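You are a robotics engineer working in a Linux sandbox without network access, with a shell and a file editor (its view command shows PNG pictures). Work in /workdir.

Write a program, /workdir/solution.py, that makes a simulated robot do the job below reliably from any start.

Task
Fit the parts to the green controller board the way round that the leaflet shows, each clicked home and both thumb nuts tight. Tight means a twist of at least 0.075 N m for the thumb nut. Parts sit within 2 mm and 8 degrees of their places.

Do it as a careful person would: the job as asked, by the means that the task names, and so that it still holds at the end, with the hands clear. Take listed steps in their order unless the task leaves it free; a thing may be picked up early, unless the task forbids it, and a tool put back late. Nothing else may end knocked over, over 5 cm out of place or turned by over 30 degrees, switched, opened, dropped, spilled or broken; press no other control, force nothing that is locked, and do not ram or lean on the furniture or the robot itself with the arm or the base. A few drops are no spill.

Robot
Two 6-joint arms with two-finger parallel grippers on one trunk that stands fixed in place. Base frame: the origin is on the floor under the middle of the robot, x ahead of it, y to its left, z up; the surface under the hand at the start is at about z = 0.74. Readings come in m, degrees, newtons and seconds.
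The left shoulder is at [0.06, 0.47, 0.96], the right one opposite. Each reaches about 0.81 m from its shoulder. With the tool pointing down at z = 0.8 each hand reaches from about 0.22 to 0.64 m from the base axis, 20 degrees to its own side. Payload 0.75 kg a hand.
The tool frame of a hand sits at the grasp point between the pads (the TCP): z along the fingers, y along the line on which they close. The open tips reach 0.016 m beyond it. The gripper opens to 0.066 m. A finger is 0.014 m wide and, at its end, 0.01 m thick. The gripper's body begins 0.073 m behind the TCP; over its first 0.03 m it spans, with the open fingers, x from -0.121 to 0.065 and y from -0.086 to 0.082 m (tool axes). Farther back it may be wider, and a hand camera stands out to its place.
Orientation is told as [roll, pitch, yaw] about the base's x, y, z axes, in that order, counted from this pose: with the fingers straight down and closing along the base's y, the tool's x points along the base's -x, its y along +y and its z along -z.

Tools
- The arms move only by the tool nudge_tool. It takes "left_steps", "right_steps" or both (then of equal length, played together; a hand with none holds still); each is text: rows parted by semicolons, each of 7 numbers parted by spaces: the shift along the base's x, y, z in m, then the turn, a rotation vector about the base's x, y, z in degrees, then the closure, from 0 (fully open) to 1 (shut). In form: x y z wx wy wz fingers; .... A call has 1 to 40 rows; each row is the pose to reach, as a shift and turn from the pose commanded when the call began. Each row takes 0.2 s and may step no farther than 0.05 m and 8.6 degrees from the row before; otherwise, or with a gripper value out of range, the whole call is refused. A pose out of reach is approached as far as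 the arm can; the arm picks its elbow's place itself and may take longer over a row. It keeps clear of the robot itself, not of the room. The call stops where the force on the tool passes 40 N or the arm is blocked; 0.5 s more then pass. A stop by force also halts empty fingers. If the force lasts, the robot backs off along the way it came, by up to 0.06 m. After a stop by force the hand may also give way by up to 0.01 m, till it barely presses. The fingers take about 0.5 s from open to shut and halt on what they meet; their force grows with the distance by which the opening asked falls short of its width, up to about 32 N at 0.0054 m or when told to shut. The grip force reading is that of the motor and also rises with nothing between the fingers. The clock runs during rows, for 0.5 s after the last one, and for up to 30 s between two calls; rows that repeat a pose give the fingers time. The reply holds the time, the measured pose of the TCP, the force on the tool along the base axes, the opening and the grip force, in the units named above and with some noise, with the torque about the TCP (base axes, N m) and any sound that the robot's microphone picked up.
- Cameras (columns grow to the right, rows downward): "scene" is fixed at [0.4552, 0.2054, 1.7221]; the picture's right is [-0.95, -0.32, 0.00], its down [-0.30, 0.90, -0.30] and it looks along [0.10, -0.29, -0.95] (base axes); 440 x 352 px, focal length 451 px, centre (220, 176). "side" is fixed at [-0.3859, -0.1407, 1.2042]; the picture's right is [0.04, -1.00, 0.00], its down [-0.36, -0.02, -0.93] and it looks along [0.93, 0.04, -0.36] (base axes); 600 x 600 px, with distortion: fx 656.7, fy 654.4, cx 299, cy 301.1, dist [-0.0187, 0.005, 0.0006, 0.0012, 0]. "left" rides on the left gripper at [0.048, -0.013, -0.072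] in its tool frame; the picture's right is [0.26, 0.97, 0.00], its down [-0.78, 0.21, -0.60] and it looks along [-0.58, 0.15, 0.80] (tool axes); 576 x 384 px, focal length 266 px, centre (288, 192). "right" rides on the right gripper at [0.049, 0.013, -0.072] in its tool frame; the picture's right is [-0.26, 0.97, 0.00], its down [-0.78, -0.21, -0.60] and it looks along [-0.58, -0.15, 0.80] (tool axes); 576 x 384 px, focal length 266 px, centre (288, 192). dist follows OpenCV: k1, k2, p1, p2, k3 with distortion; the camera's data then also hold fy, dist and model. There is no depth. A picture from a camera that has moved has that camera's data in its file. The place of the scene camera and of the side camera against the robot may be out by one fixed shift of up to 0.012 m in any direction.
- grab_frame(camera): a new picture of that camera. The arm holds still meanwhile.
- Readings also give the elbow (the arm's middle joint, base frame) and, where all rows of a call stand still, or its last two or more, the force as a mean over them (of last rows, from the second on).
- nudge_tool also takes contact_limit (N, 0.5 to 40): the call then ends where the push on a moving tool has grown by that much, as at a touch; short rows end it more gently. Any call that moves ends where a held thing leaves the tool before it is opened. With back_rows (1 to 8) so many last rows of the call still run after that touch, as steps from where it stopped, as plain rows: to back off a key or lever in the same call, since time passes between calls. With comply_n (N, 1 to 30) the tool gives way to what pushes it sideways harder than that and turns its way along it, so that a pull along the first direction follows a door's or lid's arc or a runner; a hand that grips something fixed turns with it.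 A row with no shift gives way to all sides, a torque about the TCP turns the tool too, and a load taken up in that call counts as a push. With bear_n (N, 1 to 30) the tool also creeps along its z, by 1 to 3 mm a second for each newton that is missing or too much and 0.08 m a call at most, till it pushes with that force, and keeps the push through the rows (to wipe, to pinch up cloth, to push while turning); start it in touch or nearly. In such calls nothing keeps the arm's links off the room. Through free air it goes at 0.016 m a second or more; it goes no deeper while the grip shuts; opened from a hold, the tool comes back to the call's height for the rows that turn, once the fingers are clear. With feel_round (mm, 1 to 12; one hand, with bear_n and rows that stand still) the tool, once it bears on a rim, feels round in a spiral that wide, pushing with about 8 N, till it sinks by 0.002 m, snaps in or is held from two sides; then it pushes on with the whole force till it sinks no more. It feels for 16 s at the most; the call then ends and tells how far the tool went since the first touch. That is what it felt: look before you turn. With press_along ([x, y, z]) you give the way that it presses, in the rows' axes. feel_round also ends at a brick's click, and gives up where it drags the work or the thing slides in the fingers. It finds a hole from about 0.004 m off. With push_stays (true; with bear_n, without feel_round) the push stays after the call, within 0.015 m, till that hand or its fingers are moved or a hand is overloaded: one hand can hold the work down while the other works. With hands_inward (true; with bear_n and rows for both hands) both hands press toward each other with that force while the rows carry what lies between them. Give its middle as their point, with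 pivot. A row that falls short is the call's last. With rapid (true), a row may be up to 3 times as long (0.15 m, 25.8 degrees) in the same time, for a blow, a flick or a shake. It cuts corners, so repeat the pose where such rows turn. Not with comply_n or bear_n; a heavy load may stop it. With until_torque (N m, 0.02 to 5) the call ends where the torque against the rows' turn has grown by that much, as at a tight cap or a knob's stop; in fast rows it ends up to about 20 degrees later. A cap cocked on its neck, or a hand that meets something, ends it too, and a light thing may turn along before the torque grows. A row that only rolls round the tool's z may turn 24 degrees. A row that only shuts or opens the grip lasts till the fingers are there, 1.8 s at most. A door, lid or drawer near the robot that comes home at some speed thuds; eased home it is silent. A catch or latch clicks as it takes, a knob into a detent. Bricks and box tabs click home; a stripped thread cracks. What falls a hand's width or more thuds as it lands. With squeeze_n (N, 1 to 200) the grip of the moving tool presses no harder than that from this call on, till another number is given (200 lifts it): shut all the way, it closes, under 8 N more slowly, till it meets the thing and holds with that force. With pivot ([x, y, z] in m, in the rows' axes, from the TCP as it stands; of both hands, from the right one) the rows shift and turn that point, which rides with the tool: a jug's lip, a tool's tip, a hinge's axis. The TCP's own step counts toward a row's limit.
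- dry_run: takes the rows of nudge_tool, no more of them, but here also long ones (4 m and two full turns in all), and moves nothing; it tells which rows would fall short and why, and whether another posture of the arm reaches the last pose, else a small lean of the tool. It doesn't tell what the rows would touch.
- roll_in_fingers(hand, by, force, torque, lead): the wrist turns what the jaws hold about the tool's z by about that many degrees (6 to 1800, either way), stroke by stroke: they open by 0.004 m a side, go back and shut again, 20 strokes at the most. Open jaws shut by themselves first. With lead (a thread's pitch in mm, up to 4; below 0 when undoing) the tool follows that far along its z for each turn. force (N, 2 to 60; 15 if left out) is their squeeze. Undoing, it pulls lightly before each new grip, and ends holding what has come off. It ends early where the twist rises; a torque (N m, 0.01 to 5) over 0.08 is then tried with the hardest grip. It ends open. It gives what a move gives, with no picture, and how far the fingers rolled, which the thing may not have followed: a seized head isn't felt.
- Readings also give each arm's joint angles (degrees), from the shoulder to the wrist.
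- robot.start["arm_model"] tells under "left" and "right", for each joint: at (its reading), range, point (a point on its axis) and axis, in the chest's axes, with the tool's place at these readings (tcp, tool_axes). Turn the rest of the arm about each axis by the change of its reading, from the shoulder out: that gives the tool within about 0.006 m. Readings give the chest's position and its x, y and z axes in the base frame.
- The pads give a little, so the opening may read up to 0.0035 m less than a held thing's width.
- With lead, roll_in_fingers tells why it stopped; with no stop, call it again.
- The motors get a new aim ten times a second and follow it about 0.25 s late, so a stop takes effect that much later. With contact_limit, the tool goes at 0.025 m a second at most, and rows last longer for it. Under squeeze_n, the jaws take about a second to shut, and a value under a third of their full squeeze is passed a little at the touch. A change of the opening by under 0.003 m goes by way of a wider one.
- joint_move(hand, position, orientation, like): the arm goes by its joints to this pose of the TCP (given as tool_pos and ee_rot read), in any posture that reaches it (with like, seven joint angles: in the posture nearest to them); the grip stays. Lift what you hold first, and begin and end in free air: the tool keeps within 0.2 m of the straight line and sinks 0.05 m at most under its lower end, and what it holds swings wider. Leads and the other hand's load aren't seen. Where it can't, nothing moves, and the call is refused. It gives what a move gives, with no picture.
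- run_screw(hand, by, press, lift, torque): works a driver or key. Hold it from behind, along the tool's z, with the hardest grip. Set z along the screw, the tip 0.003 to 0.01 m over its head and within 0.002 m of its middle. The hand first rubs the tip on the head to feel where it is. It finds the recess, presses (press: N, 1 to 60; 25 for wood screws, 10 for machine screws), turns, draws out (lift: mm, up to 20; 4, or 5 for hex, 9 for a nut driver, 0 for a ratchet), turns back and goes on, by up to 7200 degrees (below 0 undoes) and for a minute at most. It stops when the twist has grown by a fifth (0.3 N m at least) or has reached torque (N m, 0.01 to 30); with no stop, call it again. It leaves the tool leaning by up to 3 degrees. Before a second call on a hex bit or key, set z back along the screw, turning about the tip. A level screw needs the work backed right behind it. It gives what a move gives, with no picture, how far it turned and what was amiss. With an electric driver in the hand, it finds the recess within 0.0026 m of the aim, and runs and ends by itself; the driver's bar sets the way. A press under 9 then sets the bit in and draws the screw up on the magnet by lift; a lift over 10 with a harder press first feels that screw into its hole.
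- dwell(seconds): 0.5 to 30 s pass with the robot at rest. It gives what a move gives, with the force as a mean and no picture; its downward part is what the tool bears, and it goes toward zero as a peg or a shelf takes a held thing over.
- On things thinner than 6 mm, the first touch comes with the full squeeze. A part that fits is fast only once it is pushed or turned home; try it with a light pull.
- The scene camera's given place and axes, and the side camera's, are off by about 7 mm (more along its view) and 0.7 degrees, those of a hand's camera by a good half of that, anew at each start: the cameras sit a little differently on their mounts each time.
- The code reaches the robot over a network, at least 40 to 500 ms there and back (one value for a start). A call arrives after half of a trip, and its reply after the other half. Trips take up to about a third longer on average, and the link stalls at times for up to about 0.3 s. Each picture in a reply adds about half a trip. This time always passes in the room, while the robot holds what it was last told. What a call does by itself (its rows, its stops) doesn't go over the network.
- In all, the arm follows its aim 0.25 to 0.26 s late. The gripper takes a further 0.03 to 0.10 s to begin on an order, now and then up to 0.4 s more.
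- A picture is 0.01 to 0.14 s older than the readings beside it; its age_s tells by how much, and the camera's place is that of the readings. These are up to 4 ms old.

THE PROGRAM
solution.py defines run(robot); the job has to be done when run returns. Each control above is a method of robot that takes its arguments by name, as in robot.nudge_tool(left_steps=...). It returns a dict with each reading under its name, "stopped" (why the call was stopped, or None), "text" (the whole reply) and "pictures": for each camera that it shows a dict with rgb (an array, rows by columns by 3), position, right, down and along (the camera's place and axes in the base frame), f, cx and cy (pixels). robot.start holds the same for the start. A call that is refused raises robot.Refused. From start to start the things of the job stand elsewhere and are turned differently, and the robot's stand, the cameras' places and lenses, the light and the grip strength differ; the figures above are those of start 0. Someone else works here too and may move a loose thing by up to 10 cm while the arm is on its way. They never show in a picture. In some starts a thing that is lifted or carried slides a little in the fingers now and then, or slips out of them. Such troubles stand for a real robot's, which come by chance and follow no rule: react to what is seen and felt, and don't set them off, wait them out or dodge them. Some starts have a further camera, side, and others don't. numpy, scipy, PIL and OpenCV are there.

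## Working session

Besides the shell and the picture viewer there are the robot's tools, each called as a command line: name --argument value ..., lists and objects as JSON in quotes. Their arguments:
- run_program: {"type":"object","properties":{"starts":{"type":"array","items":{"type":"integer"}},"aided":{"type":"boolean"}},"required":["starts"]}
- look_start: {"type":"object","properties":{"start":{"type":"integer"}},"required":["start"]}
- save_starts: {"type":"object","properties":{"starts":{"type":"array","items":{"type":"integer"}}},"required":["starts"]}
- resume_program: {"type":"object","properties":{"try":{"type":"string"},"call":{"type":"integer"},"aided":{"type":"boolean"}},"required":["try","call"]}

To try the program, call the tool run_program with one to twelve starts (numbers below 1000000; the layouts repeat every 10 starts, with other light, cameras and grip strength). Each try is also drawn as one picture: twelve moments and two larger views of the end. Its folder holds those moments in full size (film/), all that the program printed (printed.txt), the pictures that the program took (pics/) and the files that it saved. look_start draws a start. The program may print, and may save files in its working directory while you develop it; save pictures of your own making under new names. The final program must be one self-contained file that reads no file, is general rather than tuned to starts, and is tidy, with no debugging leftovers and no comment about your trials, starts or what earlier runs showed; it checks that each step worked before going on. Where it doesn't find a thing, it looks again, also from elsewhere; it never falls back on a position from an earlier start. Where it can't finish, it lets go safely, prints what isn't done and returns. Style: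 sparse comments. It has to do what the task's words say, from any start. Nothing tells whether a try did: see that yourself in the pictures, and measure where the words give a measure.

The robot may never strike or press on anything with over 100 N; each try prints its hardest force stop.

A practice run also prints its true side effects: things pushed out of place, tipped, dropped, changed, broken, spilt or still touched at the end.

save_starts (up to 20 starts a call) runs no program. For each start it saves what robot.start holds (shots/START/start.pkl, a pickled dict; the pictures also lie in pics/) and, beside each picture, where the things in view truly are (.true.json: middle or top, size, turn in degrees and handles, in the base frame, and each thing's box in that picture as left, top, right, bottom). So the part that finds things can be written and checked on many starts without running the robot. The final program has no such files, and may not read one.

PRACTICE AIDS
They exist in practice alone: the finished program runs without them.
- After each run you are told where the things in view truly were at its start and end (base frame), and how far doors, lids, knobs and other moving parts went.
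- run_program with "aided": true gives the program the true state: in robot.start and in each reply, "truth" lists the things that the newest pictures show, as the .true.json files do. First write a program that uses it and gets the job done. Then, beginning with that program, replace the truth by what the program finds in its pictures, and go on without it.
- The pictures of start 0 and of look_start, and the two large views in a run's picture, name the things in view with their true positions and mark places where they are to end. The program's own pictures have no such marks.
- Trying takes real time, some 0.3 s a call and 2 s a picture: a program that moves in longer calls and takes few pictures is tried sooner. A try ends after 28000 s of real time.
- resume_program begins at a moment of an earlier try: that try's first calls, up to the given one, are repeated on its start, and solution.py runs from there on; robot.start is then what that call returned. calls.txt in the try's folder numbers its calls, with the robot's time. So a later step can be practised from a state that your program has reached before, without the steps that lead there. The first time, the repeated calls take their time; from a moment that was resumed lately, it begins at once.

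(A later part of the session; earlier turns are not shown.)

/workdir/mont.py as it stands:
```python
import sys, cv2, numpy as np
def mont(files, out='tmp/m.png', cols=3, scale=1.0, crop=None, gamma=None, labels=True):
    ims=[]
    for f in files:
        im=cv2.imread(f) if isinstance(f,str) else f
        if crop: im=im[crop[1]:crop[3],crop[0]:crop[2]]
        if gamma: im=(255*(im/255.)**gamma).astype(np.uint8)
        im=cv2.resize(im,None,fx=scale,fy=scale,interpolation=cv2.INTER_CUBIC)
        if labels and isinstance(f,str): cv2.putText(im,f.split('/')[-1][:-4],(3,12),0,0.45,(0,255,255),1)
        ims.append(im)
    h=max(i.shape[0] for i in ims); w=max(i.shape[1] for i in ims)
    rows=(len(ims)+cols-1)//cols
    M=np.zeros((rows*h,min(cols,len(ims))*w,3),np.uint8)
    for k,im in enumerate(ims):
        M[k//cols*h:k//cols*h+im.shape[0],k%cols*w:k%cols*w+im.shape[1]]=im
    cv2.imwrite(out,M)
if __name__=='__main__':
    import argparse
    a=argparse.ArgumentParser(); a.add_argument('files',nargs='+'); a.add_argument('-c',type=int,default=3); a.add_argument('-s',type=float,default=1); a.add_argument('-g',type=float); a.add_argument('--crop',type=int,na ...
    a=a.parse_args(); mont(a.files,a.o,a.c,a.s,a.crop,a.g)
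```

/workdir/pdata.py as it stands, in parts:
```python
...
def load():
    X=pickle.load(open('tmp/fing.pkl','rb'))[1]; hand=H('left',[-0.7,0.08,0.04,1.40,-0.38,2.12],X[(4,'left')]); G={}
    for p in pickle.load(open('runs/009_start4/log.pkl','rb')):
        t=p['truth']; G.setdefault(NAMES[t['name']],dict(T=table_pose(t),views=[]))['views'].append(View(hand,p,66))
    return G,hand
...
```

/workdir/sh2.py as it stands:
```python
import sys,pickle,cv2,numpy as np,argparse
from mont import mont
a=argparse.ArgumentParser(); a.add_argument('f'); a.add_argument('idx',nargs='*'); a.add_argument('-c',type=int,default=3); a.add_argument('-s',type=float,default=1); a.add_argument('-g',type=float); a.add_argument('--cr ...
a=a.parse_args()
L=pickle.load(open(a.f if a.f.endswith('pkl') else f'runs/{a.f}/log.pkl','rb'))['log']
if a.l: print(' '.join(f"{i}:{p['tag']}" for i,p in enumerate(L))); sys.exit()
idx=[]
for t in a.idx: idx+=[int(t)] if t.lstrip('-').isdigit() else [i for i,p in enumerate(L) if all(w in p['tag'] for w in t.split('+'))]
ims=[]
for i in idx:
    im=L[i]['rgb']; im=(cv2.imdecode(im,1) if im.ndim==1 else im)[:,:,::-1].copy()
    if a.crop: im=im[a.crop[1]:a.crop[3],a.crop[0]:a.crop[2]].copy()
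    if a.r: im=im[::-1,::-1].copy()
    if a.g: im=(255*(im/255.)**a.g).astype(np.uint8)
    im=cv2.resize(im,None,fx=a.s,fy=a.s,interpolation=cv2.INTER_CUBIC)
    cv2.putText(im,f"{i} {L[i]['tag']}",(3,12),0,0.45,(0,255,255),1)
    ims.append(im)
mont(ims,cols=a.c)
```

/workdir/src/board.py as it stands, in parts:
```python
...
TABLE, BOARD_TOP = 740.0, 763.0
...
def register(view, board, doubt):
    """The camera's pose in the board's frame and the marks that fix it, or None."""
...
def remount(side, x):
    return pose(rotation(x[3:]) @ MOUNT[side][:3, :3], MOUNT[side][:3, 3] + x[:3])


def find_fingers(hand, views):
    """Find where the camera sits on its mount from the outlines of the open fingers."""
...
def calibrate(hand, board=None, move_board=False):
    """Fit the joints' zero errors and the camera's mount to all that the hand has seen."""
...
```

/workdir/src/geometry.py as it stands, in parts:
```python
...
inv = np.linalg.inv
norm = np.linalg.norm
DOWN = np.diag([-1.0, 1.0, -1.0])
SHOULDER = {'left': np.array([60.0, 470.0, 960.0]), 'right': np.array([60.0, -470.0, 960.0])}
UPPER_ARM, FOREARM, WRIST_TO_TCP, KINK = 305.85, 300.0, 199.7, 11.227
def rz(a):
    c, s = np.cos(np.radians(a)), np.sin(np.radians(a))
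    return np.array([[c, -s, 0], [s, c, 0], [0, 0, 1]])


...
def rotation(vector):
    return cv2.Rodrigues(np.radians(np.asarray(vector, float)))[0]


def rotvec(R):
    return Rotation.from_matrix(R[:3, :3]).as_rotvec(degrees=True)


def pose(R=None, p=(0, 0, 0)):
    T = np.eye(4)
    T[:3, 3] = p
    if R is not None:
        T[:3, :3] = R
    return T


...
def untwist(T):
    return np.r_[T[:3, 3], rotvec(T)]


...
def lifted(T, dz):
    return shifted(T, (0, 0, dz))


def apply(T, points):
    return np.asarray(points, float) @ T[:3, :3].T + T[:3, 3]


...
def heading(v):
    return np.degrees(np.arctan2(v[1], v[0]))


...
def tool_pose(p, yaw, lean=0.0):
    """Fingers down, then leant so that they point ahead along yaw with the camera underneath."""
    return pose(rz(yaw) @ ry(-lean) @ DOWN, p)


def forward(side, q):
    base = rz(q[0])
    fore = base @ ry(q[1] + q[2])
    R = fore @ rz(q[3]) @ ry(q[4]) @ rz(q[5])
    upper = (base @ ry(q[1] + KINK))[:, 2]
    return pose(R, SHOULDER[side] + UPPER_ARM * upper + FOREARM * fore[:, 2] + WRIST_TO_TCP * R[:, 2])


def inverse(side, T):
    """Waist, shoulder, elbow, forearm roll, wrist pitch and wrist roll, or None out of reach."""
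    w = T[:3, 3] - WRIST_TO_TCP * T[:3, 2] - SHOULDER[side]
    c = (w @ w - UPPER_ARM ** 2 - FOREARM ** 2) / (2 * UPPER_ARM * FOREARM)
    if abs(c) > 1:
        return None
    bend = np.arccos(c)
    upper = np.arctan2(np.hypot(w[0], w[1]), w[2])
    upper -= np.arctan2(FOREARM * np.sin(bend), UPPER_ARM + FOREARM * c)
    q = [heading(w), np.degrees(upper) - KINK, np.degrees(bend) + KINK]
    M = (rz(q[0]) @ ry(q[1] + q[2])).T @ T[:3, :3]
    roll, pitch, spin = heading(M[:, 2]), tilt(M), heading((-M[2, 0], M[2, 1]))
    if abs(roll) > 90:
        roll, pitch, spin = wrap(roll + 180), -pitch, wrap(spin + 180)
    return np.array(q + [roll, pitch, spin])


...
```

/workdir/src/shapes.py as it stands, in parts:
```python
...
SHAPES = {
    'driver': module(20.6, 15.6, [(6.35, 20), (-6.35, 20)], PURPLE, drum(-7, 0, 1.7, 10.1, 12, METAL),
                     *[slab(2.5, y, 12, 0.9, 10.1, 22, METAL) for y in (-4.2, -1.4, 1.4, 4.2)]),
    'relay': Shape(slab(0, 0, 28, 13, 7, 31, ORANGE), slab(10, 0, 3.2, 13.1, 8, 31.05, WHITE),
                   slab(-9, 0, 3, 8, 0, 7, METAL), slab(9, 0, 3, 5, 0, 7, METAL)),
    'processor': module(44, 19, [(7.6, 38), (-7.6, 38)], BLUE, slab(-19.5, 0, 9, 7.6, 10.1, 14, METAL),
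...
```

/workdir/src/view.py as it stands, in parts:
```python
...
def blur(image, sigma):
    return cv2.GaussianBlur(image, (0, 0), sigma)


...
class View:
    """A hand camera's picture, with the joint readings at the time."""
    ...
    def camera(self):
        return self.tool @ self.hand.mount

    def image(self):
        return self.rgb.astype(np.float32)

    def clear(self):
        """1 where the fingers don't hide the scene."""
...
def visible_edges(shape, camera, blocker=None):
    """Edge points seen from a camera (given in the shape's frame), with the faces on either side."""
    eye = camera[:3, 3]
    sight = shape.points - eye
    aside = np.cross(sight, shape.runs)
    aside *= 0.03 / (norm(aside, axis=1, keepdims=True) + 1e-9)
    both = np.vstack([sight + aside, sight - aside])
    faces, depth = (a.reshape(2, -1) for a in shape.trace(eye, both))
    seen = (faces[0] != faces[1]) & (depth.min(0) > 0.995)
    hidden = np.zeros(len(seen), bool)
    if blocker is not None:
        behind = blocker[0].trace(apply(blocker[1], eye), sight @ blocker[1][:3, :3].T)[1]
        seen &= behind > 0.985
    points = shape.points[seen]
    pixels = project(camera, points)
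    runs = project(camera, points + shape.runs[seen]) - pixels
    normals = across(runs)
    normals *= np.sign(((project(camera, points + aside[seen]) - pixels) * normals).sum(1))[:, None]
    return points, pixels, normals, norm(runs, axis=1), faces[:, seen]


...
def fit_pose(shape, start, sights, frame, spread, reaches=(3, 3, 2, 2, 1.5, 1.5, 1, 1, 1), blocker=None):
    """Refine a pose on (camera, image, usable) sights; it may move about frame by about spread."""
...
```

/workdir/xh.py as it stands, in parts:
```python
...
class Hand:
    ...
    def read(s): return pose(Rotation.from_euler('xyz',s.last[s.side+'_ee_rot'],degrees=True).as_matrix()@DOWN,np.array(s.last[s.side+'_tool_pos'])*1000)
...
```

```bash
cd /workdir; python - <<'E'
import pickle,numpy as np
S=pickle.load(open('shots/3/start.pkl','rb'))
print({k:v for k,v in S.items() if k not in('pictures','text','arm_model')})
print({k:v for k,v in S['pictures']['right'].items() if k!='rgb'})
print(S['arm_model']['right'])
L=pickle.load(open('runs/010_start3/log.pkl','rb'))
print(L['A'][10]['text'])
E
cat carve.py | head -40; ls tmp
```

```text
{'stopped': None, 'clock': 0.0, 'left_tool_pos': [0.3539, -0.0014, 0.9631], 'left_ee_rot': [0.8, 0.4, -0.1], 'left_force': [1.7, -3.3, 1.8], 'left_ft_torque': [0.07, 0.1, 0.02], 'left_gripper_width': 0.0663, 'left_finger_force': 0.1, 'left_joint angles': [58.1, 47.7, 0.0, 33.6, 0.0, 99.6, 57.9], 'left_elbow': [0.1977, 0.2494, 1.1201], 'right_tool_pos': [0.3953, -0.4707, 1.0363], 'right_ee_rot': [0.0, 0.6, 0.1], 'right_force': [-0.3, 0.2, 0.7], 'right_ft_torque': [-0.01, 0.01, -0.01], 'right_gripper_width': 0.066, 'right_finger_force': 0.1, 'right_joint angles': [-0.1, -3.9, 0.0, 99.1, 0.0, 85.5, -0.3], 'right_elbow': [0.0977, -0.4681, 1.263], 'chest position': [-0.0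, 0.0001, 0.9598], 'chest axes': [[1.0, 0.0, 0.0], [0.0, 1.0, 0.0], [0.0, 0.0, 1.0]]}
{'position': array([ 0.3476, -0.4582,  1.1098]), 'right': array([ 0.2537,  0.9673, -0.0014]), 'down': array([ 0.7835, -0.2046,  0.5868]), 'along': array([ 0.5673, -0.1499, -0.8098]), 'f': 266.5, 'cx': 288.0, 'cy': 192.0, 'age_s': 0.032}
{'at': [-0.14, -3.91, 0.0, 99.14, 0.04, 85.46, -0.26], 'range': [[-175.0, 175.0], [-104.0, 70.0], [0.0, 0.0], [2.0, 178.0], [-175.0, 175.0], [-105.0, 126.0], [-175.0, 175.0]], 'point': [[0.06, -0.47, -0.048], [0.06, -0.47, 0.0], [0.06, -0.47, 0.0], [0.099, -0.4701, 0.3034], [0.2981, -0.4706, 0.2851], [0.3977, -0.4708, 0.276], [0.3965, -0.4708, 0.1713]], 'axis': [[0.0, 0.0, 1.0], [0.0025, 1.0, 0.0], [0.0, 0.0, 0.0], [0.0025, 1.0, 0.0], [0.9958, -0.0025, -0.0911], [0.0026, 1.0, 0.0006], [-0.012, 0.0007, -0.9999]], 'slides': [False, False, False, False, False, False, False], 'tcp': [0.3954, -0.4707, 0.0763], 'tool_axes': [[-0.9999, -0.0012, 0.0112], [-0.0012, 1.0, 0.0007], [-0.0112, 0.0007, -0.9999]]}
clock: 20.9
left_tool_pos: [0.2492, 0.5196, 0.9954]
left_ee_rot: [-0.5, 1.1, 0.2]
left_force: [4.2, 0.0, 1.6]
left_ft_torque: [-0.07, 0.08, 0.03]
left_gripper_width: 0.0663
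left_finger_force: 0.0
left_joint angles: [-14.9, -29.3, 0.0, 130.0, 0.2, 80.5, -14.8]
left_elbow: [-0.032, 0.4482, 1.2503]
right_tool_pos: [0.2698, -0.1268, 0.8241]
right_ee_rot: [0.0, 0.0, 98.9]
right_force: [0.5, 2.0, 3.7]
right_ft_torque: [-0.2, 0.16, -0.03]
right_gripper_width: 0.0661
right_finger_force: 0.0
right_joint angles: [58.6, 22.6, 0.0, 106.8, 0.0, 50.6, -40.4]
right_elbow: [0.1487, -0.3273, 1.2139]
right joints allow a turn about the tool's z of: [210.0, -130.0]
chest position: [-0.0, 0.0001, 0.9598]
chest axes: [[1.0, 0.0, 0.0], [0.0, 1.0, 0.0], [0.0, 0.0, 1.0]]
from crops import *
def sample(v,P,img=None):
    u=proj(v,P).astype(np.float32); img=v['pic']['rgb'] if img is None else img
    sh=u.shape[:-1]; u=u.reshape(sh[0],-1,2)
    m=FING if v['pic']['cam']=='right' else FING[:,::-1].copy()
    okk=cv2.remap(1-m,u[...,0],u[...,1],cv2.INTER_NEAREST).reshape(sh)>0
    val=cv2.remap(img,u[...,0],u[...,1],cv2.INTER_LINEAR)
    return val.reshape(sh+img.shape[2:]),okk
def notgreen(v):
    r=v['pic']['rgb'].astype(np.float32); g=(r[...,1]-0.5*r[...,0]-0.5*r[...,2])
    loc=cv2.dilate(cv2.GaussianBlur(g,(0,0),1),np.ones((7,7)))
    return np.clip(1-g/np.maximum(loc,6),0,1).astype(np.float32)
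def near(VV,c,lim=150):
    return [v for v in VV if 0<(np.array(c)-v['T'][:3,3]*1000)@v['T'][:3,2]<lim and (np.abs(proj(v,np.array(c))-[288,192])<[288,192]).all()]
def carve(VV,x0,x1,y0,y1,z1,res=0.25,q=25):
    xs,ys,zs=np.arange(x0,x1,res),np.arange(y0,y1,res),np.arange(0,z1,res)
    P=np.stack(np.meshgrid(xs,ys,zs,indexing='ij'),-1); S=[]
    for v in near(VV,[(x0+x1)/2,(y0+y1)/2,3],125):
        if 'ng' not in v: v['ng']=notgreen(v)
        a,o=sample(v,P,v['ng']); a[~o]=2; S.append(a.astype(np.float16))
    S=np.sort(np.array(S),0); n=(S<1.5).sum(0)
    return np.take_along_axis(S,(n*q//100)[None],0)[0].astype(np.float32),xs,ys,zs
if __name__=='__main__':
    from scipy import ndimage as ni
    VV=pickle.load(open('tmp/bviews2.pkl','rb'))
    for name,r in dict(drv=(-18,10,36,58,14),drv1=(-98,-70,36,58,14),relay=(22,62,36,58,14),mcu=(-98,-46,-10,14,14),radio=(-30,-2,-10,14,14),dispA=(40,84,4,20,14),dispB=(50,74,-24,-8,14),stud1=(22,38,-10,6,24),stud2=(86,102,-10,6,24),fuse=(10,42,-60,-32,16),pot=(76,100,-58,-34,26),caps=(-72,-56,40,54,14),cap3=(10,24,40,54,14)).items():
        Vx,xs,ys,zs=carve(VV,*r,res=0.25 if r[1]-r[0]<35 else 0.33)
        B=Vx>0.5; print(name)
        for z in ([3,6] if r[4]<20 else [3,7,12,16]):
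            lab,n=ni.label(B[:,:,np.searchsorted(zs,z)])
            for k,s in enumerate(ni.find_objects(lab)):
                m=lab==k+1
                if m.sum()<60: continue
                dx=xs[1]-xs[0]; px=m.sum(1); py=m.sum(0); ix=np.where(px>px.max()*.3)[0]; iy=np.where(py>py.max()*.3)[0]
                top=np.percentile(B[m][:,:].sum(1)*dx,60)
                print('   z',z,'x %.1f..%.1f (c %.2f) y %.1f..%.1f (c %.2f) top %.1f'%(xs[ix[0]]-dx/2,xs[ix[-1]]+dx/2,(xs[ix[0]]+xs[ix[-1]])/2,ys[iy[0]]-dx/2,ys[iy[-1]]+dx/2,(ys[iy[0]]+ys[iy[-1]])/2,top))
b1.py
bposes.pkl
bviews.pkl
bviews2.pkl
f1.py
f2.py
fing.pkl
k.py
m.png
mosaic.npy
pviews.pkl
pviews2.pkl
pviews_old.pkl
v1.py
vias.npy
```

```bash
cd /workdir; cat > src/hand.py <<'E'
from board import *

OPEN = 66.0
JOINT_RANGE = np.array([[-170, -100, 22, -170, -100, -170], [170, 69, 165, 170, 122, 170]])


class Setback(Exception):
    """A step did not work as planned."""


class Hand:
    """One arm with its gripper and camera. Poses are true ones, unless called command or reading."""

    def __init__(self, robot, side):
        self.robot, self.side, self.reply = robot, side, robot.start
        self.offsets, self.mount_shift, self.sightings = np.zeros(6), np.zeros(6), []
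        self.command, self.closure = self.reading, 0.0

    @property
    def reading(self):
        turn = Rotation.from_euler('xyz', self.reply[self.side + '_ee_rot'], degrees=True).as_matrix()
        return pose(turn @ DOWN, np.array(self.reply[self.side + '_tool_pos']) * 1000)

    @property
    def joints(self):
        return inverse(self.side, self.reading)

    @property
    def tool(self):
        return forward(self.side, self.joints + self.offsets)

    @property
    def mount(self):
        return remount(self.side, self.mount_shift)

    @property
    def width(self):
        return self.reply[self.side + '_gripper_width'] * 1000

    @property
    def force(self):
        return np.array(self.reply.get(self.side + '_mean force', self.reply[self.side + '_force']))

    def solve(self, T):
        return inverse(self.side, T) - self.offsets

    def reaches(self, T):
        q = self.solve(T)
        return bool(np.all(q > JOINT_RANGE[0]) and np.all(q < JOINT_RANGE[1]))

    def lag(self, q, way):
        """How far friction keeps each joint from its command while it turns that way."""
        span = norm((forward(self.side, q)[:3, 3] - SHOULDER[self.side])[:2])
        return np.where(way > 0, (-0.15, 0.2, -0.3, -0.3, -0.3, -0.3),
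                        (0.15, min(0.4 + 0.0047 * span, 3.1), 0.8, 0.3, 0.3, 0.3))

    def rows(self, commands):
        return ';'.join(' '.join('%.5f' % v for v in (*(T - self.command)[:3, 3] / 1000,
                                                      *rotvec(T @ inv(self.command)), self.closure))
                        for T in commands)

    def send(self, commands, **options):
        """Play the commands; False if the call ended early."""
        for first in range(0, len(commands), 40):
            batch = commands[first:first + 40]
            self.reply = self.robot.nudge_tool(**{self.side + '_steps': self.rows(batch)}, **options)
            self.command = batch[-1]
            if self.reply['stopped'] or 'out of reach' in self.reply['text']:
                self.command = self.reading
                return False
        return True

    def jump(self, T):
        command = forward(self.side, self.solve(T))
        angles = Rotation.from_matrix(command[:3, :3] @ DOWN).as_euler('xyz', degrees=True)
        self.reply = self.robot.joint_move(hand=self.side, position=list(command[:3, 3] / 1000),
                                           orientation=list(angles))
        self.command = self.reading if self.reply['stopped'] else command

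    def sweep(self, aims, pace=45, hold=0, **options):
        """Move the joints' commands through the aims."""
        commands, a = [], inverse(self.side, self.command)
        for b in aims:
            fine = [forward(self.side, q) for q in np.linspace(a, b, 11)]
            steps = np.array([untwist(inv(A) @ B) for A, B in zip(fine, fine[1:])])
            count = int(10 * max(norm(steps[:, :3], axis=1).max() / pace, norm(steps[:, 3:], axis=1).max() / 8)) + 1
            commands += [forward(self.side, q) for q in np.linspace(a, b, count + 1)[1:]]
            a = b
        return self.send(commands + commands[-1:] * hold, **options)

    def line(self, T, pace=30, **options):
        """Move straight, with each joint's command leading by its friction."""
        A = self.tool
        shift, turn = (T - A)[:3, 3], rotvec(T @ inv(A))
        shares = np.linspace(0, 1, int(max(norm(shift) / min(pace, 20), norm(turn) / 6)) + 2)
        way = [self.solve(pose(rotation(turn * s) @ A[:3, :3], A[:3, 3] + shift * s)) for s in shares]
        aims, aim = [], inverse(self.side, self.command)
        for a, b in zip(way, way[1:]):
            aim = np.where(np.abs(b - way[0]) > 0.06, b - self.lag(b, b - a), aim)
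            aims.append(aim)
        return self.sweep(aims, 45, **options)

    def grip(self, width, **options):
        self.closure = float(np.clip(1 - width / OPEN, 0, 1))
        self.send([self.command] * 3, **options)

    def look(self):
        return View(self, self.robot.grab_frame(camera=self.side)['pictures'][self.side], self.width)
E
python - <<'E'
import re
s=open('/workdir/src/geometry.py').read()
s=s.replace('''    """Waist, shoulder, elbow, forearm roll, wrist pitch and wrist roll, or None out of reach."""''','''    """Waist, shoulder, elbow, forearm roll, wrist pitch and wrist roll; stretched out if too far."""''')
s=s.replace('''    c = (w @ w - UPPER_ARM ** 2 - FOREARM ** 2) / (2 * UPPER_ARM * FOREARM)
    if abs(c) > 1:
        return None
''','''    c = np.clip((w @ w - UPPER_ARM ** 2 - FOREARM ** 2) / (2 * UPPER_ARM * FOREARM), -1, 1)
''')
open('/workdir/src/geometry.py','w').write(s)
s=open('/workdir/src/view.py').read()
s=s.replace("    hidden = np.zeros(len(seen), bool)\n","")
open('/workdir/src/view.py','w').write(s)
E
cat > rig.py <<'E'
"""dev harness: records every call and picture"""
import sys,pickle,time,traceback; sys.path.insert(0,'/workdir/src')
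import numpy as np, cv2
np.set_printoptions(precision=2,suppress=True,linewidth=200)
NAMES={'driver module':'driver','plug-in relay':'relay','processor module':'processor','radio module':'radio','display module':'display','thumb nut':'nut','wide terminal block':'wide terminal','narrow terminal block':'narrow terminal','cartridge fuse':'fuse','push-on knob':'knob'}
class Rec:
    def __init__(s,robot):
        s.robot=robot; s.start=robot.start; s.Refused=robot.Refused; s.calls=[]; s.pics=[]; s.tag=''; s.truth=robot.start.get('truth'); s.hands={}; s.extra={}; s.n=0; s.last=robot.start
    def __getattr__(s,name):
        f=getattr(s.robot,name)
        def g(**k):
            before={h:H.command.copy() for h,H in s.hands.items()}
            r=f(**k); s.n+=1
            if 'truth' in r: s.truth=r['truth']
            if name=='grab_frame':
                c=k['camera']; p=dict(r['pictures'][c]); H=s.hands.get(c)
                p['rgb']=cv2.imencode('.png',p['rgb'])[1].ravel(); p.update(tag=s.tag,cam=c,n=s.n,truth=r.get('truth'))
                if H: p.update(w=H.width,offsets=H.offsets.copy(),mount_shift=H.mount_shift.copy())
                s.pics.append(p)
            else:
                if name!='dry_run': s.last=r
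                s.calls.append(dict(name=name,args=k,tag=s.tag,n=s.n,before=before,offsets={h:H.offsets.copy() for h,H in s.hands.items()},reply={a:b for a,b in r.items() if a not in('pictures','arm_model','truth')}))
            return r
        return g
    def save(s): pickle.dump(dict(log=s.pics,calls=s.calls,extra=s.extra),open('log.pkl','wb'))
def news(reply):
    """the reply's lines that are not plain readings"""
    return ' | '.join(l for l in reply['text'].split('\n') if not l.startswith(('left_','right_','chest','clock','left joints','right joints')))
def load(run):
    L=pickle.load(open(f'/workdir/runs/{run}/log.pkl','rb'))
    for p in L['log']:
        if p['rgb'].ndim==1: p['rgb']=cv2.imdecode(p['rgb'],1)
    return L
E
cat > solution.py <<'E'
import sys; sys.path.insert(0,'/workdir')
from rig import *
from hand import *
SEATS=[('driver',-84,47,2.5),('driver',-44,47,2.5),('driver',-4,47,2.5),('relay',42,47,2.5),('processor',-72,2,2.5),('radio',-16,2,2.5),('display',62,-2,2.5),('wide terminal',-82,-48,0),('narrow terminal',-34,-48,0),('fuse',18,-48,0),('knob',78,-48,7)]
TIP={'driver':6.5,'relay':17,'processor':6.5,'radio':6.5,'display':6.5,'wide terminal':12,'narrow terminal':12,'fuse':13,'knob':6,'nut':5}
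def travel(H,T,z=880):
    A=H.tool
    if A[2,3]<z-20: H.line(lifted(A,z-A[2,3]))
    H.sweep([H.solve(lifted(T,max(30,z-T[2,3])+10))]); H.line(T)
def table_pose(t):
    sh=SHAPES[NAMES[t['name']]]; R=rz(t['yaw']); p=np.array(t['centre'])*1000-R@sh.centre; p[2]=740; return pose(R,p)
def sight(v): return (v.camera,blur(v.image(),0.6),v.clear())
def main(R):
    A=Hand(R,'left'); B=Hand(R,'right'); R.hands=dict(left=A,right=B)
    parts=[(NAMES[t['name']],table_pose(t)) for t in R.truth if t['name'] in NAMES]
    B.jump(tool_pose([250,-520,1000],0)); A.jump(tool_pose([380,330,1000],0))
    board=pose(rz(-89.4),(526,207.4,BOARD_TOP)); views=[]; R.tag='board'
    for x,y,z,yaw,lean in [(0,-80,150,90,0),(-50,-70,110,55,0),(40,-80,110,125,0),(-70,-20,90,10,10),(30,-50,80,70,15),(-40,-40,70,100,-12)]:
        T=board@tool_pose((x,y,z),yaw,lean); A.sweep([A.solve(T)],hold=2); views.append(A.look())
    print('fingers',find_fingers(A,views),A.mount_shift)
    for k,v in enumerate(views):
        r=register(v,board,12 if k<2 else 4)
        if r: A.sightings.append((v.joints,r[1])); board=calibrate(A,board,True)
        else: print('no reg',k)
    print(A.offsets,A.mount_shift,board[:3,3],heading(board[:3,0])); R.extra['board']=board
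    for name,x,y,z in SEATS:
        sh=SHAPES[name]; seat=board@pose(None,(x,y,z))
        c=[(norm(P[:2,3]-SHOULDER['left'][:2]),i) for i,(n,P) in enumerate(parts) if n==name]
        best=None
        for d,i in sorted(c):
            P=parts[i][1]
            for lean in (0,10,20,30):
                for yaw in ((0,180) if name!='knob' else range(0,360,30)):
                    G=tool_pose((0,0,0),yaw,lean); tip=apply(G,[[8.2,0,15.6],[3.3,0,15.6]]); G[:3,3]=[-tip[1,0],-tip[1,1],TIP[name]-tip[0,2]]
                    if best is None and all(A.reaches(lifted(X@G,h)) for X in (P,seat) for h in (0,60)): best=i,G
        if best is None: print(name,'unreachable'); continue
        P=parts.pop(best[0])[1]; G=best[1]; wide=sh.high[1]-sh.low[1]
        R.tag=name+' above'; travel(A,lifted(P@G,25)); A.grip(wide+22); v=A.look()
        P2=fit_pose(sh,P,[sight(v)],pose(None,apply(P,sh.centre)),(5,5,0.5,0.5,0.5,10),reaches=(6,5,4,3,3,2,2,1.5,1,1))
        print(name,'table',untwist(inv(P)@P2)); P=P2
        for h in (10,4,0): A.line(lifted(P@G,h))
        R.tag=name+' before'; v=A.look(); A.grip(0); held=inv(A.tool)@P
        held[1,3]-=apply(held,[0,(sh.low[1]+sh.high[1])/2,0])[1]
        A.line(lifted(A.tool,70)); w=A.width
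        travel(A,lifted(seat@inv(held),45)); R.tag=name+' held'; v=A.look()
        h2=fit_pose(sh,held,[(A.mount,blur(v.image(),0.6),v.clear())],pose(None,(3,0,13)),(2,0.3,2,1,3,1))
        print('  w %.1f'%w,'in hand',untwist(inv(held)@h2),'tip z',apply(inv(h2),[3.3,0,15.6])); held=h2
        r=register(v,board,2); local=board
        if r: local=v.camera@inv(r[0]); print('  board',untwist(inv(board@pose(None,(x,y,0)))@local@pose(None,(x,y,0))))
        seat=local@pose(None,(x,y,z)); R.extra[name+str(x)]=dict(held=held,seat=seat,local=local)
        for h in (25,17,13,11,9,7,5,3,1,-1,-4,-7,-10):
            R.tag=name+' down'; ok=A.line(lifted(seat@inv(held),h),pace=6)
            e=untwist(inv(seat)@A.tool@held)
            if h<14: print('  %3d'%h,e.round(1),A.force,news(A.reply)[:150])
            if h in (9,): R.tag=name+' entering'; A.look()
            if not ok or 'click' in A.reply['text']: break
        R.tag=name+' pushed'; A.look()
        A.line(A.tool); A.grip(wide+6); A.line(lifted(A.tool,50)); R.tag=name+' left'; A.look()
def run(robot):
    R=Rec(robot)
    try: main(R)
    finally: R.save()
E
```

```text
(no output)
```

run_program --starts '[4]' --aided true

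```text
start 4: the program ran to its end; ended at 408 s after 388 calls; force stops 0; side effects: none; picture: runs/011_start4/film.png
truly, at the start (base frame, m): driver module middle [0.318, 0.096, 0.751], turned -118.0 degrees; driver module middle [0.33, 0.391, 0.751], turned -133.0 degrees; driver module middle [0.319, 0.344, 0.751], turned -28.0 degrees; plug-in relay middle [0.53, -0.057, 0.755], turned 58.0 degrees; plug-in relay middle [0.298, 0.139, 0.755], turned -89.0 degrees; processor module middle [0.509, 0.485, 0.747], turned 77.0 degrees; radio module middle [0.388, 0.323, 0.751], turned -112.0 degrees; wide terminal block middle [0.421, 0.377, 0.751], turned 121.0 degrees; narrow terminal block middle [0.424, 0.449, 0.751], turned 81.0 degrees; cartridge fuse middle [0.406, 0.274, 0.751], turned -26.0 degrees; display module middle [0.382, 0.022, 0.748], turned -146.0 degrees; thumb nut middle [0.368, 0.156, 0.746], turned 97.0 degrees; thumb nut middle [0.361, 0.277, 0.746], turned 177.0 degrees; push-on knob middle [0.395, 0.113, 0.748], turned -9.0 degrees; brown mailer left inner wall middle [0.385, -0.264, 0.741], turned to -0.0 degrees (shut 90.0, open 0.0); brown mailer left wall top middle [0.385, -0.293, 0.741], turned to -0.0 degrees (shut 90.0, open 0.0)
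truly, at the end (base frame, m): driver module middle [0.567, 0.217, 0.775], turned -94.0 degrees; driver module middle [0.57, 0.286, 0.776], turned -90.0 degrees; driver module middle [0.57, 0.246, 0.777], turned -90.0 degrees; plug-in relay middle [0.53, -0.057, 0.755], turned 58.0 degrees; plug-in relay middle [0.574, 0.164, 0.786], turned -92.0 degrees; processor module middle [0.483, 0.537, 0.747], turned 61.0 degrees; radio module middle [0.525, 0.218, 0.776], turned -90.0 degrees; wide terminal block middle [0.473, 0.284, 0.774], turned -90.0 degrees; narrow terminal block middle [0.471, 0.224, 0.772], turned 1.0 degrees; cartridge fuse middle [0.475, 0.184, 0.774], turned -91.0 degrees; display module middle [0.521, 0.14, 0.773], turned -90.0 degrees; thumb nut middle [0.368, 0.156, 0.746], turned 97.0 degrees; thumb nut middle [0.361, 0.277, 0.746], turned 177.0 degrees; push-on knob middle [0.475, 0.124, 0.778], turned -103.0 degrees; brown mailer right front ear middle [0.314, -0.522, 0.741], turned to -0.0 degrees (shut 90.0, open 0.0); brown mailer front wall middle [0.312, -0.428, 0.741], turned to 0.0 degrees (shut 90.0, open 0.0)
truly, parts that move: brown mailer left inner wall turns from 90 (shut) to 0 (open) degrees: -0 at the start, -0 to -0 on the way, -0 at the end; brown mailer left wall top turns from 90 (shut) to 0 (open) degrees: -0 at the start, -0 to -0 on the way, -0 at the end; brown mailer right front ear turns from 90 (shut) to 0 (open) degrees: -0 at the start, -0 to -0 on the way, -0 at the end; brown mailer front wall turns from 90 (shut) to 0 (open) degrees: 0 at the start, 0 to 0 on the way, 0 at the end

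  -10 [ 1.   0.3  1.3  0.3 -0.2 -0. ] [-3.1  0.2 25.4] 
narrow terminal table [  2.45  -2.15  -0.05  -0.89  -1.41 -37.03]
  w 16.4 in hand [-2.24 -0.34 -2.13  0.77  9.01  0.75] tip z [ 0.39 -1.53 13.44]
  board [-0.04 -0.07 -0.49 -0.11 -0.1  -0.25]
   13 [ 0.2 -1.4 11.4 -0.2 -0.1  0.1] [ 2.1 -1.3  4. ] 
   11 [-0.8 -1.1  9.1 -0.1  0.2 -0.1] [-11.6   4.6   1. ] 
    9 [0.  1.2 8.5 0.  0.2 0.1] [-10.9   6.1   2.8] 
    7 [-0.4 -0.9  6.5 -0.2  0.1  0.2] [ 2.8 -2.3  3.9] 
    5 [ 0.1  0.9  4.8  0.  -0.1 -0. ] [-8.7  4.5  4.1] 
    3 [-0.5  0.7  3.5  0.3 -0.   0. ] [ 3.7  0.4 11. ] 
    1 [-0.5  0.6  3.9  0.1  0.1  0.5] [-12.4   7.1   6.9] 
   -1 [-0.1  1.1  3.9  0.   0.1  0.4] [-18.4  11.6  11.3] 
   -4 [-0.4  1.1  3.3  0.4 -0.1 -0.1] [ 1.   2.7 19.7] 
   -7 [-0.2  1.1  3.1  0.3 -0.3 -0.2] [-20.4  12.8  20.1] 
  -10 [-0.1  1.4  3.   0.3 -0.3  0.5] [-24.3  15.3  24. ] 
fuse table [ 0.97  5.06 -0.58 -0.02 -0.42  1.74]
  w 10.6 in hand [ 0.32  0.12  0.61 -0.51 -0.27  0.65] tip z [-2.36 -0.13  9.39]
  board [-0.6  -0.17 -0.22 -0.26 -0.05 -0.06]
   13 [ 1.4 -0.7 12.2 -0.3 -0.2 -0.2] [-11.4   7.2   2.4] 
   11 [ 0.  -0.7 10.   0.   0.   0.2] [ 2.3 -1.3  2.7] 
    9 [ 0.1 -0.2  8.6 -0.   0.2 -0. ] [-11.9   7.5   2.1] 
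    7 [ 1.7 -0.1  6.4  0.2 -0.3 -0.1] [-0.6 -0.8  4.4] 
    5 [ 1.7 -0.   6.3 -0.1 -0.1  0.2] [-12.2   6.4   3.1] 
    3 [ 1.7  0.1  5.   0.1 -0.2 -0. ] [ 2.8 -3.7  8.6] 
    1 [ 2.1  0.1  4.3  0.2 -0.2 -0.1] [ 2.6 -3.5  9.8] 
   -1 [ 2.2  0.1  3.9  0.2 -0.2 -0.1] [-1.4 -1.5 11.1] 
   -4 [ 2.   0.2  1.3  0.2 -0.2 -0.1] [-0.6 -2.  11.7] 
   -7 [ 1.8  0.3  0.7  0.3 -0.2 -0.1] [ 3.9 -3.2 18.3] 
  -10 [ 1.8  0.3  0.7  0.4 -0.3 -0.1] [-0.2 -1.2 23.5] 
knob table [ 2.26  3.65  3.43  0.08 -2.07 12.25]
  w 20.5 in hand [ 0.64 -0.26  0.03  0.69 -1.67  0.24] tip z [0.48 0.33 4.1 ]
  board [-0.99 -0.42  0.23 -0.27  0.03  0.  ]
   13 [ 1.7 -0.5 11.  -0.1 -0.1 -0.3] [-15.5  14.7   2.9] 
   11 [ 0.2 -0.9  9.6 -0.1  0.  -0.2] [ 15.4 -13.9  -5.8] 
    9 [ 0.  -0.6  7.7  0.1 -0.2  0.2] [-1.9 -0.4  3.6] 
    7 [ 0.3 -0.6  6.  -0.   0.  -0.1] [-14.7   9.7   1.8] 
    5 [ 0.8  0.   3.8 -0.1  0.1 -0.1] [-17.4  11.7   3.3] 
    3 [ 1.  -0.2  2.6 -0.2  0.   0.2] [ 11.5 -12.4  -8.4] heard: snap
    1 [ 1.  -0.2  2.4  0.2 -0.3  0. ] [ 4.9 -5.9 -5.5] 
   -1 [ 1.1 -0.1  2.2  0.1 -0.1  0.1] [-16.   11.4   7.6] 
   -4 [ 1.1  0.1  2.1  0.1 -0.1  0.2] [ 2.  -3.9 16. ] 
   -7 [ 1.1 -0.2  1.8  0.3 -0.3  0.2] [ 4.  -4.6 19.2] 
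  -10 [ 1.2 -0.1  1.8  0.3 -0.2  0.2] [-11.3   8.   21. ]
```

```bash
cd /workdir; head -118 runs/011_start4/printed.txt | cut -c1-130
```

```text
fingers True [-1.04 -2.8  -2.34  0.05  0.09 -0.3 ]
[-0.    0.04 -0.09  1.37 -0.15  2.25] [-0.99 -2.6  -2.41  0.15  0.08 -0.24] [526.13 207.6  763.  ] -89.29029474507519
driver table [-2.27 -0.68 -0.51  0.19  0.47  2.2 ]
  w 15.0 in hand [-3.6  -0.62  4.49 -1.29  0.82  0.29] tip z [0.03 0.51 3.3 ]
  board [ 0.43 -0.08 -0.23 -0.02  0.09  0.01]
   13 [ 0.5  0.3 12.1 -0.1 -0.2 -0.1] [-15.7   5.1   2.8] 
   11 [-0.7 -0.2  9.3 -0.1  0.1  0.2] [ 6.9 -2.7  2.8] 
    9 [-0.8  0.1  8.4 -0.   0.1 -0.2] [ 2.4 -0.2  4.5] 
    7 [-0.8  0.1  7.9  0.2  0.3 -0.2] [1.3 0.4 6.6] 
    5 [-0.3  0.1  7.1  0.1  0.1  0.1] [-4.   1.7  9. ] 
    3 [-0.1  0.2  6.5 -0.  -0.   0.1] [-22.6   9.7  10.7] 
    1 [-0.5 -0.1  3.6  0.2 -0.  -0.1] [ 7.1 -1.1  9.8] heard: snap
   -1 [-0.5 -0.1  2.9  0.2 -0.1  0.1] [-22.6  10.    9.2] 
   -4 [-0.5  0.1  2.7  0.2 -0.   0.2] [-13.8   6.2  14.9] 
   -7 [-0.5  0.3  2.6  0.3  0.1  0.2] [-9.6  4.6 19.8] 
  -10 [-0.4  0.3  2.6  0.3 -0.   0.1] [-25.   10.9  20.2] 
driver table [-0.27  1.18 -0.19 -0.27  0.26 18.03]
  w 14.7 in hand [ 0.75 -0.15  4.4   1.   -0.54  0.64] tip z [-1.47  0.2   1.11]
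  board [ 0.08 -0.39 -0.52 -0.21 -0.05 -0.06]
   13 [-0.8  0.2 11.5 -0.4  0.1 -0.1] [-15.1   6.6   1.6] 
   11 [-0.4  0.2 10.2 -0.1 -0.2  0.3] [22.1 -8.2 -4.6] 
    9 [-0.1  0.2  9.1  0.2  0.1 -0.2] [ 3.8 -2.2  6.7] 
    7 [ 0.4  0.3  8.3 -0.   0.  -0.1] [-22.   10.2   6.9] 
    5 [-0.1  0.2  5.3  0.2 -0.1  0.3] [ 9.9 -3.4 12.8] 
    3 [-0.1  0.2  5.4  0.   0.   0.2] [-20.3   9.2   7.7] 
    1 [-0.2  0.4  5.2  0.1 -0.1  0.1] [ 8.2 -1.8 16. ] 
   -1 [-0.2  0.4  5.2  0.1 -0.1  0.1] [ 5.5 -2.2 17.8] 
   -4 [-0.1  0.4  5.1  0.4 -0.2  0.1] [ 7.5 -1.9 19.2] 
   -7 [-0.   0.5  5.1  0.2 -0.1  0.1] [-29.6  13.2  18.5] 
  -10 [-0.1  0.6  5.1  0.4  0.1 -0.1] [ 0.2  0.1 24. ] 
driver table [ 3.08  2.07 -0.45 -0.5  -0.15  1.14]
  w 15.0 in hand [ 1.2   1.05 -3.29 -1.33  5.76  0.48] tip z [-2.27 -1.21  7.29]
  board [-0.21 -0.49 -0.45 -0.11  0.16 -0.03]
   13 [-0.3  0.8 10.7 -0.   0.2  0.1] [-17.8   7.5   2.3] 
   11 [ 0.1 -0.7 10.8  0.1 -0.1  0.1] [20.1 -9.9 -4.4] 
    9 [-0.3 -1.5  8.2 -0.4  0.1  0. ] [-17.8   7.6   1.6] 
    7 [-2.1 -0.1  5.9 -0.1  0.3 -0.3] [ 4.5 -1.3  2.7] 
    5 [-1.1 -0.6  2.7 -0.1  0.3  0.1] [ 4.1 -1.   4. ] 
    3 [-0.3 -2.1  0.1 -0.3 -0.  -0.3] [-7.3  4.5  3.1] 
    1 [ 0.5 -1.3 -0.8 -0.2  0.1  0.1] [-22.5  10.1   3.5] 
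   -1 [ 0.7 -1.2 -0.9 -0.2  0.1 -0.5] [-20.6   7.    5.1] 
   -4 [ 0.8 -0.9 -1.1 -0.  -0.  -0.2] [-8.7  1.9 12.4] 
   -7 [ 0.9 -0.9 -1.2 -0.   0.1  0.3] [ 1.9 -1.8 16.6] 
  -10 [ 0.9 -0.8 -1.2 -0.  -0.1  0.3] [-13.5   6.   18.3] 
relay table [ 1.08  2.73 -0.7   0.19  0.56 -9.68]
  w 11.9 in hand [ 0.93 -0.49 -4.73 -2.73 -6.24  2.25] tip z [ 1.78 -0.63 21.29]
  board [-0.4  -0.41 -0.53  0.05  0.    0.04]
   13 [ 2.4  1.2 19.2  0.2 -0.5 -0. ] [12.5 -8.  -1.8] 
   11 [ 1.8  1.1 15.5  0.3 -0.3 -0.1] [ 19.1 -13.4  -1.8] 
    9 [-1.1  0.   5.  -0.1  0.2  0.1] [ 3.5 -2.5  3.1] 
    7 [-1.  -1.5  4.7 -0.5  0.1 -0.1] [ 24.3 -14.8  -3.4] 
    5 [ 0.1  1.3  5.6  0.2 -0.2  0.1] [ 24.6 -16.1  -3.7] 
    3 [-1.5  0.6 -0.4 -0.1  0.4  0.2] [-14.7   9.6   5.2] 
    1 [ 3.7  3.   9.3  0.5 -0.4  0.1] [-2.9  2.9 -2.3] 
   -1 [ 2.3  0.2 -0.1 -0.1 -0.3 -0.2] [ 23.7 -15.4  -1.9] 
   -4 [ 1.8  0.8  0.3  0.  -0.2  0. ] [-8.6  4.5 -2.8] 
   -7 [ 1.3  2.4 -0.2  0.3 -0.2  0.2] [ 21.5 -15.   -0.2] 
  -10 [ 1.4  2.8 -0.5  0.6 -0.4  0. ] [ 20.2 -14.3   1.5] 
processor table [-0.74  1.57 -0.07  0.01  0.09  9.17]
  w 0.0 in hand [-1.24 -0.33  1.87 -2.81  3.41  0.14] tip z [2.26 0.13 4.58]
   13 [ 1.4 -0.7 12.4 -0.  -0.2 -0.2] [-12.    4.9   3.2] 
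   11 [ 0.4  0.8 11.   0.2 -0.1 -0. ] [-11.6   4.1   3.4] 
    9 [-1.5 -0.7  6.4 -0.   0.3  0.1] [-2.   0.9  3.2] 
    7 [ 0.4  0.8  6.9 -0.1 -0.   0.1] [-12.7   4.4   2.2] 
    5 [-0.1 -0.3  4.4 -0.  -0.1  0.1] [ 4.1 -1.2  3.7] 
    3 [-0.4  0.6  2.7  0.2 -0.1 -0.3] [-9.7  3.5  3.6] 
    1 [-0.2  0.9  1.7  0.2 -0.   0.2] [-14.6   6.3   5.2] 
   -1 [-0.2  1.   1.5  0.4 -0.1  0.1] [ 7.7 -1.  13.7] 
   -4 [-0.2  1.   1.5  0.3 -0.3  0. ] [-18.5   8.7  10.2] 
   -7 [-0.2  1.2  1.4  0.5  0.1  0.1] [-22.4  10.   15.7] 
  -10 [-0.2  1.3  1.3  0.5  0.1  0.1] [-15.9   8.   18.7] 
radio table [-3.56  1.44 -0.71  0.09  0.5  -0.38]
  w 16.0 in hand [-1.22 -0.3   3.47  0.11  3.02  0.65] tip z [1.15 0.21 4.97]
  board [ 0.07 -0.23 -0.43  0.05  0.04 -0.05]
   13 [-0.7  0.1 11.7  0.   0.2 -0. ] [-13.2   6.8   3.4] 
   11 [ 0.7  1.4 11.2  0.3 -0.2 -0. ] [-6.6  3.7  3.1] 
    9 [-1.7 -0.1  8.3  0.1  0.3  0.4] [ 0.  -0.1  2.6] 
    7 [-0.5  0.4  6.9 -0.3  0.  -0.1] [-20.6  10.5   5.5] 
    5 [ 0.   0.4  5.7 -0.1  0.  -0.1] [ 6.5 -1.6  9.2] 
    3 [ 0.1  0.3  5.3  0.   0.2 -0. ] [-1.2  1.1 11.5] 
    1 [-0.2  0.3  4.5  0.1  0.1  0.1] [ 1.3 -1.  10.6] 
   -1 [-0.2 -0.   3.7  0.2  0.1  0.1] [ 0.5  0.3 12.7] 
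   -4 [-0.   0.3  1.3 -0.2 -0.1  0.1] [-21.6  10.2  12.6] heard: snap
   -7 [-0.1  0.3  1.2  0.2 -0.1 -0.1] [ 4.6 -1.9 19.6] 
  -10 [-0.1  0.4  1.2  0.3 -0.2 -0.1] [-4.   2.7 21.8] 
display table [-3.46  0.06 -3.55 -1.02  0.07  0.58]
  w 33.0 in hand [ 1.    0.92  1.35 -1.7  -2.23 -0.81] tip z [-0.01 -1.06  4.21]
  board [-0.1   0.09 -1.16  0.   -0.08 -0.26]
   13 [-0.4  0.2 10.1  0.1  0.2  0.3] [-12.4   9.5   2.3] 
   11 [ 2.2  1.1 13.9  0.4 -0.5  0.1] [ 9.8 -6.4 -5. ] 
    9 [-1.2 -2.2  7.7 -0.4  0.3 -0.1] [ 5.9 -4.2  5.3] 
    7 [-0.1  0.2  7.8 -0.1  0.1 -0.1] [-17.7  11.7   4.5] 
    5 [ 0.4  1.2  6.2  0.4 -0.   0.1] [ 14.3 -10.7  10.2] 
    3 [ 0.4  1.2  6.2  0.5 -0.2  0.1] [ 1.6 -2.5 10.7] 
    1 [ 0.6  1.1  6.3  0.2 -0.3  0.3] [-5.2  3.3  8.8] 
   -1 [ 0.6  1.5  6.2  0.7 -0.2  0. ] [-6.6  4.5 13.4] 
   -4 [ 4.   0.5  1.8  0.6 -0.6 -0.4] [-18.2  13.5  10.8] 
   -7 [ 3.7  0.7  1.3  0.4 -0.3  0. ] [-6.5  2.9 12.2] 
  -10 [ 3.3  0.7 -2.5  0.6 -0.4 -0.4] [ 6.1 -7.  15.7] heard: snap
wide terminal table [ 2.55 -4.17 -0.44 -0.39 -0.19  1.13]
  w 13.6 in hand [-1.21 -1.04 -0.36 -2.39 -1.88  0.37] tip z [-2.07 -1.51 13.28]
  board [-0.23  0.27 -0.51 -0.15  0.04 -0.  ]
   13 [-0.3  0.4 12.5  0.2  0.2  0.3] [-9.9  5.1  2.6] 
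   11 [ 0.6 -0.5  9.3  0.1 -0.1  0.3] [ 1.9 -1.2  3.1] 
    9 [-0.2  0.1  8.  -0.1 -0.  -0.2] [-11.5   5.8   2. ] 
    7 [ 0.6 -0.9  5.9  0.1 -0.  -0.2] [ 3.7 -2.3  3.3] 
    5 [ 0.5  0.   4.3 -0.3  0.2  0. ] [-12.4   4.7   3.3] 
    3 [ 1.  -0.2  1.6  0.1 -0.1 -0. ] [ 6.  -3.5  6.2] heard: snap
    1 [ 0.9 -0.3  1.6  0.1 -0.  -0. ] [-6.1  1.5  4.9] 
   -1 [ 1.  -0.1  1.6  0.1 -0.1 -0.1] [ 1.3 -3.2 11.3] 
   -4 [ 1.   0.   1.5  0.2 -0.1 -0.1] [-0.5 -1.9 16.1] 
   -7 [ 1.   0.2  1.3  0.3 -0.1 -0. ] [-0.4 -1.7 21.5] 
  -10 [ 1.   0.3  1.3  0.3 -0.2 -0. ] [-3.1  0.2 25.4] 
narrow terminal table [  2.45  -2.15  -0.05  -0.89  -1.41 -37.03]
  w 16.4 in hand [-2.24 -0.34 -2.13  0.77  9.01  0.75] tip z [ 0.39 -1.53 13.44]
  board [-0.04 -0.07 -0.49 -0.11 -0.1  -0.25]
   13 [ 0.2 -1.4 11.4 -0.2 -0.1  0.1] [ 2.1 -1.3  4. ] 
   11 [-0.8 -1.1  9.1 -0.1  0.2 -0.1] [-11.6   4.6   1. ] 
```

View /workdir/runs/011_start4/film.png

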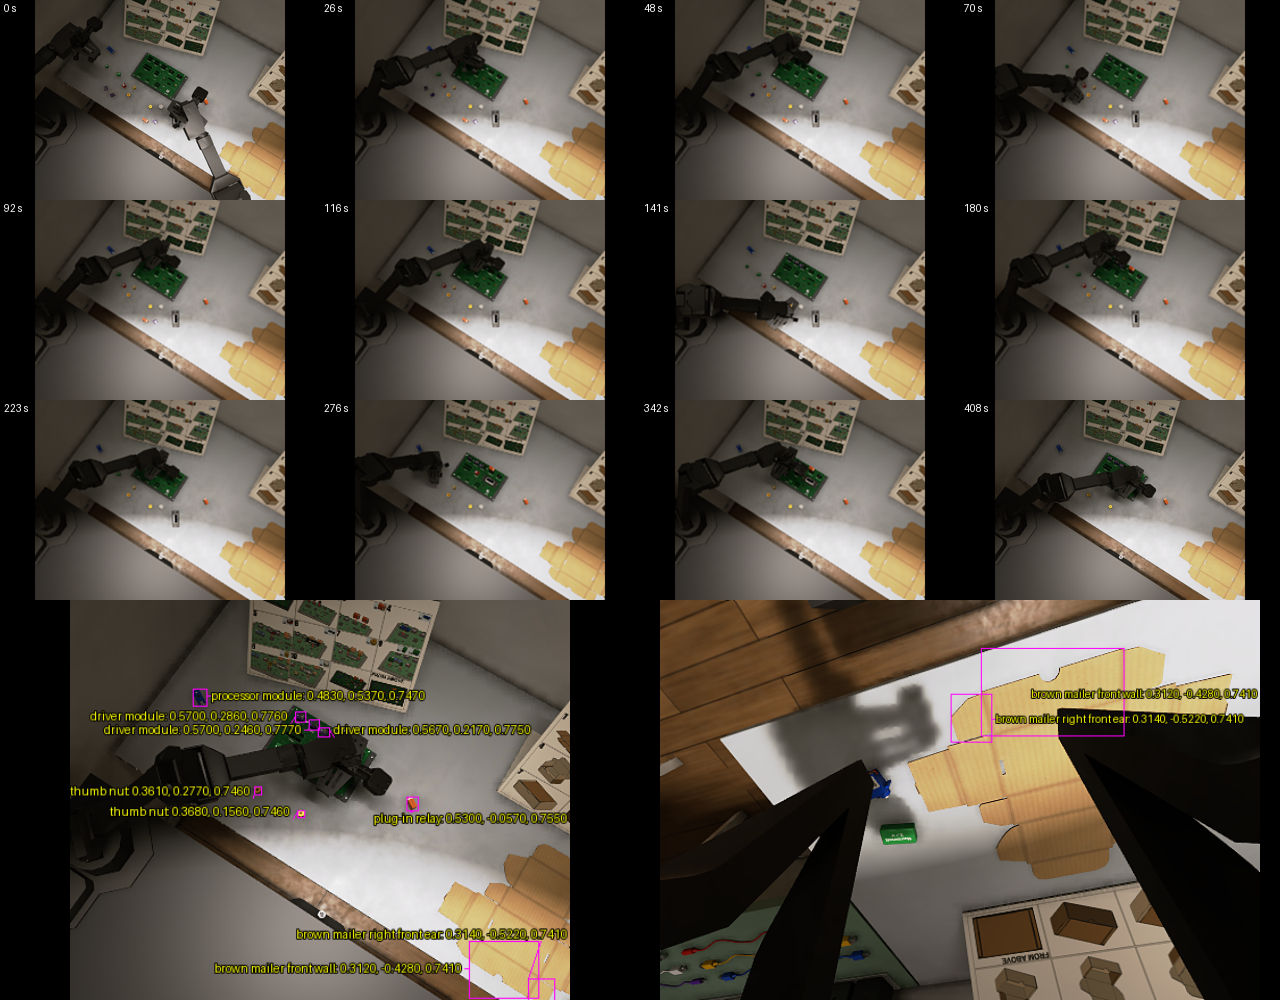

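```bash
cd /workdir; python sh2.py 011_start4 -l; python sh2.py 011_start4 driver -c 6 -s 1.1 -g 0.6 -r --crop 170 50 410 290
```

```text
0:board 1:board 2:board 3:board 4:board 5:board 6:driver above 7:driver before 8:driver held 9:driver entering 10:driver pushed 11:driver left 12:driver above 13:driver before 14:driver held 15:driver entering 16:driver pushed 17:driver left 18:driver above 19:driver before 20:driver held 21:driver entering 22:driver pushed 23:driver left 24:relay above 25:relay before 26:relay held 27:relay entering 28:relay pushed 29:relay left 30:processor above 31:processor before 32:processor held 33:processor entering 34:processor pushed 35:processor left 36:radio above 37:radio before 38:radio held 39:radio entering 40:radio pushed 41:radio left 42:display above 43:display before 44:display held 45:display entering 46:display pushed 47:display left 48:wide terminal above 49:wide terminal before 50:wide terminal held 51:wide terminal entering 52:wide terminal pushed 53:wide terminal left 54:narrow terminal above 55:narrow terminal before 56:narrow terminal held 57:narrow terminal entering 58:narrow terminal pushed 59:narrow terminal left 60:fuse above 61:fuse before 62:fuse held 63:fuse entering 64:fuse pushed 65:fuse left 66:knob above 67:knob before 68:knob held 69:knob entering 70:knob pushed 71:knob left
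```

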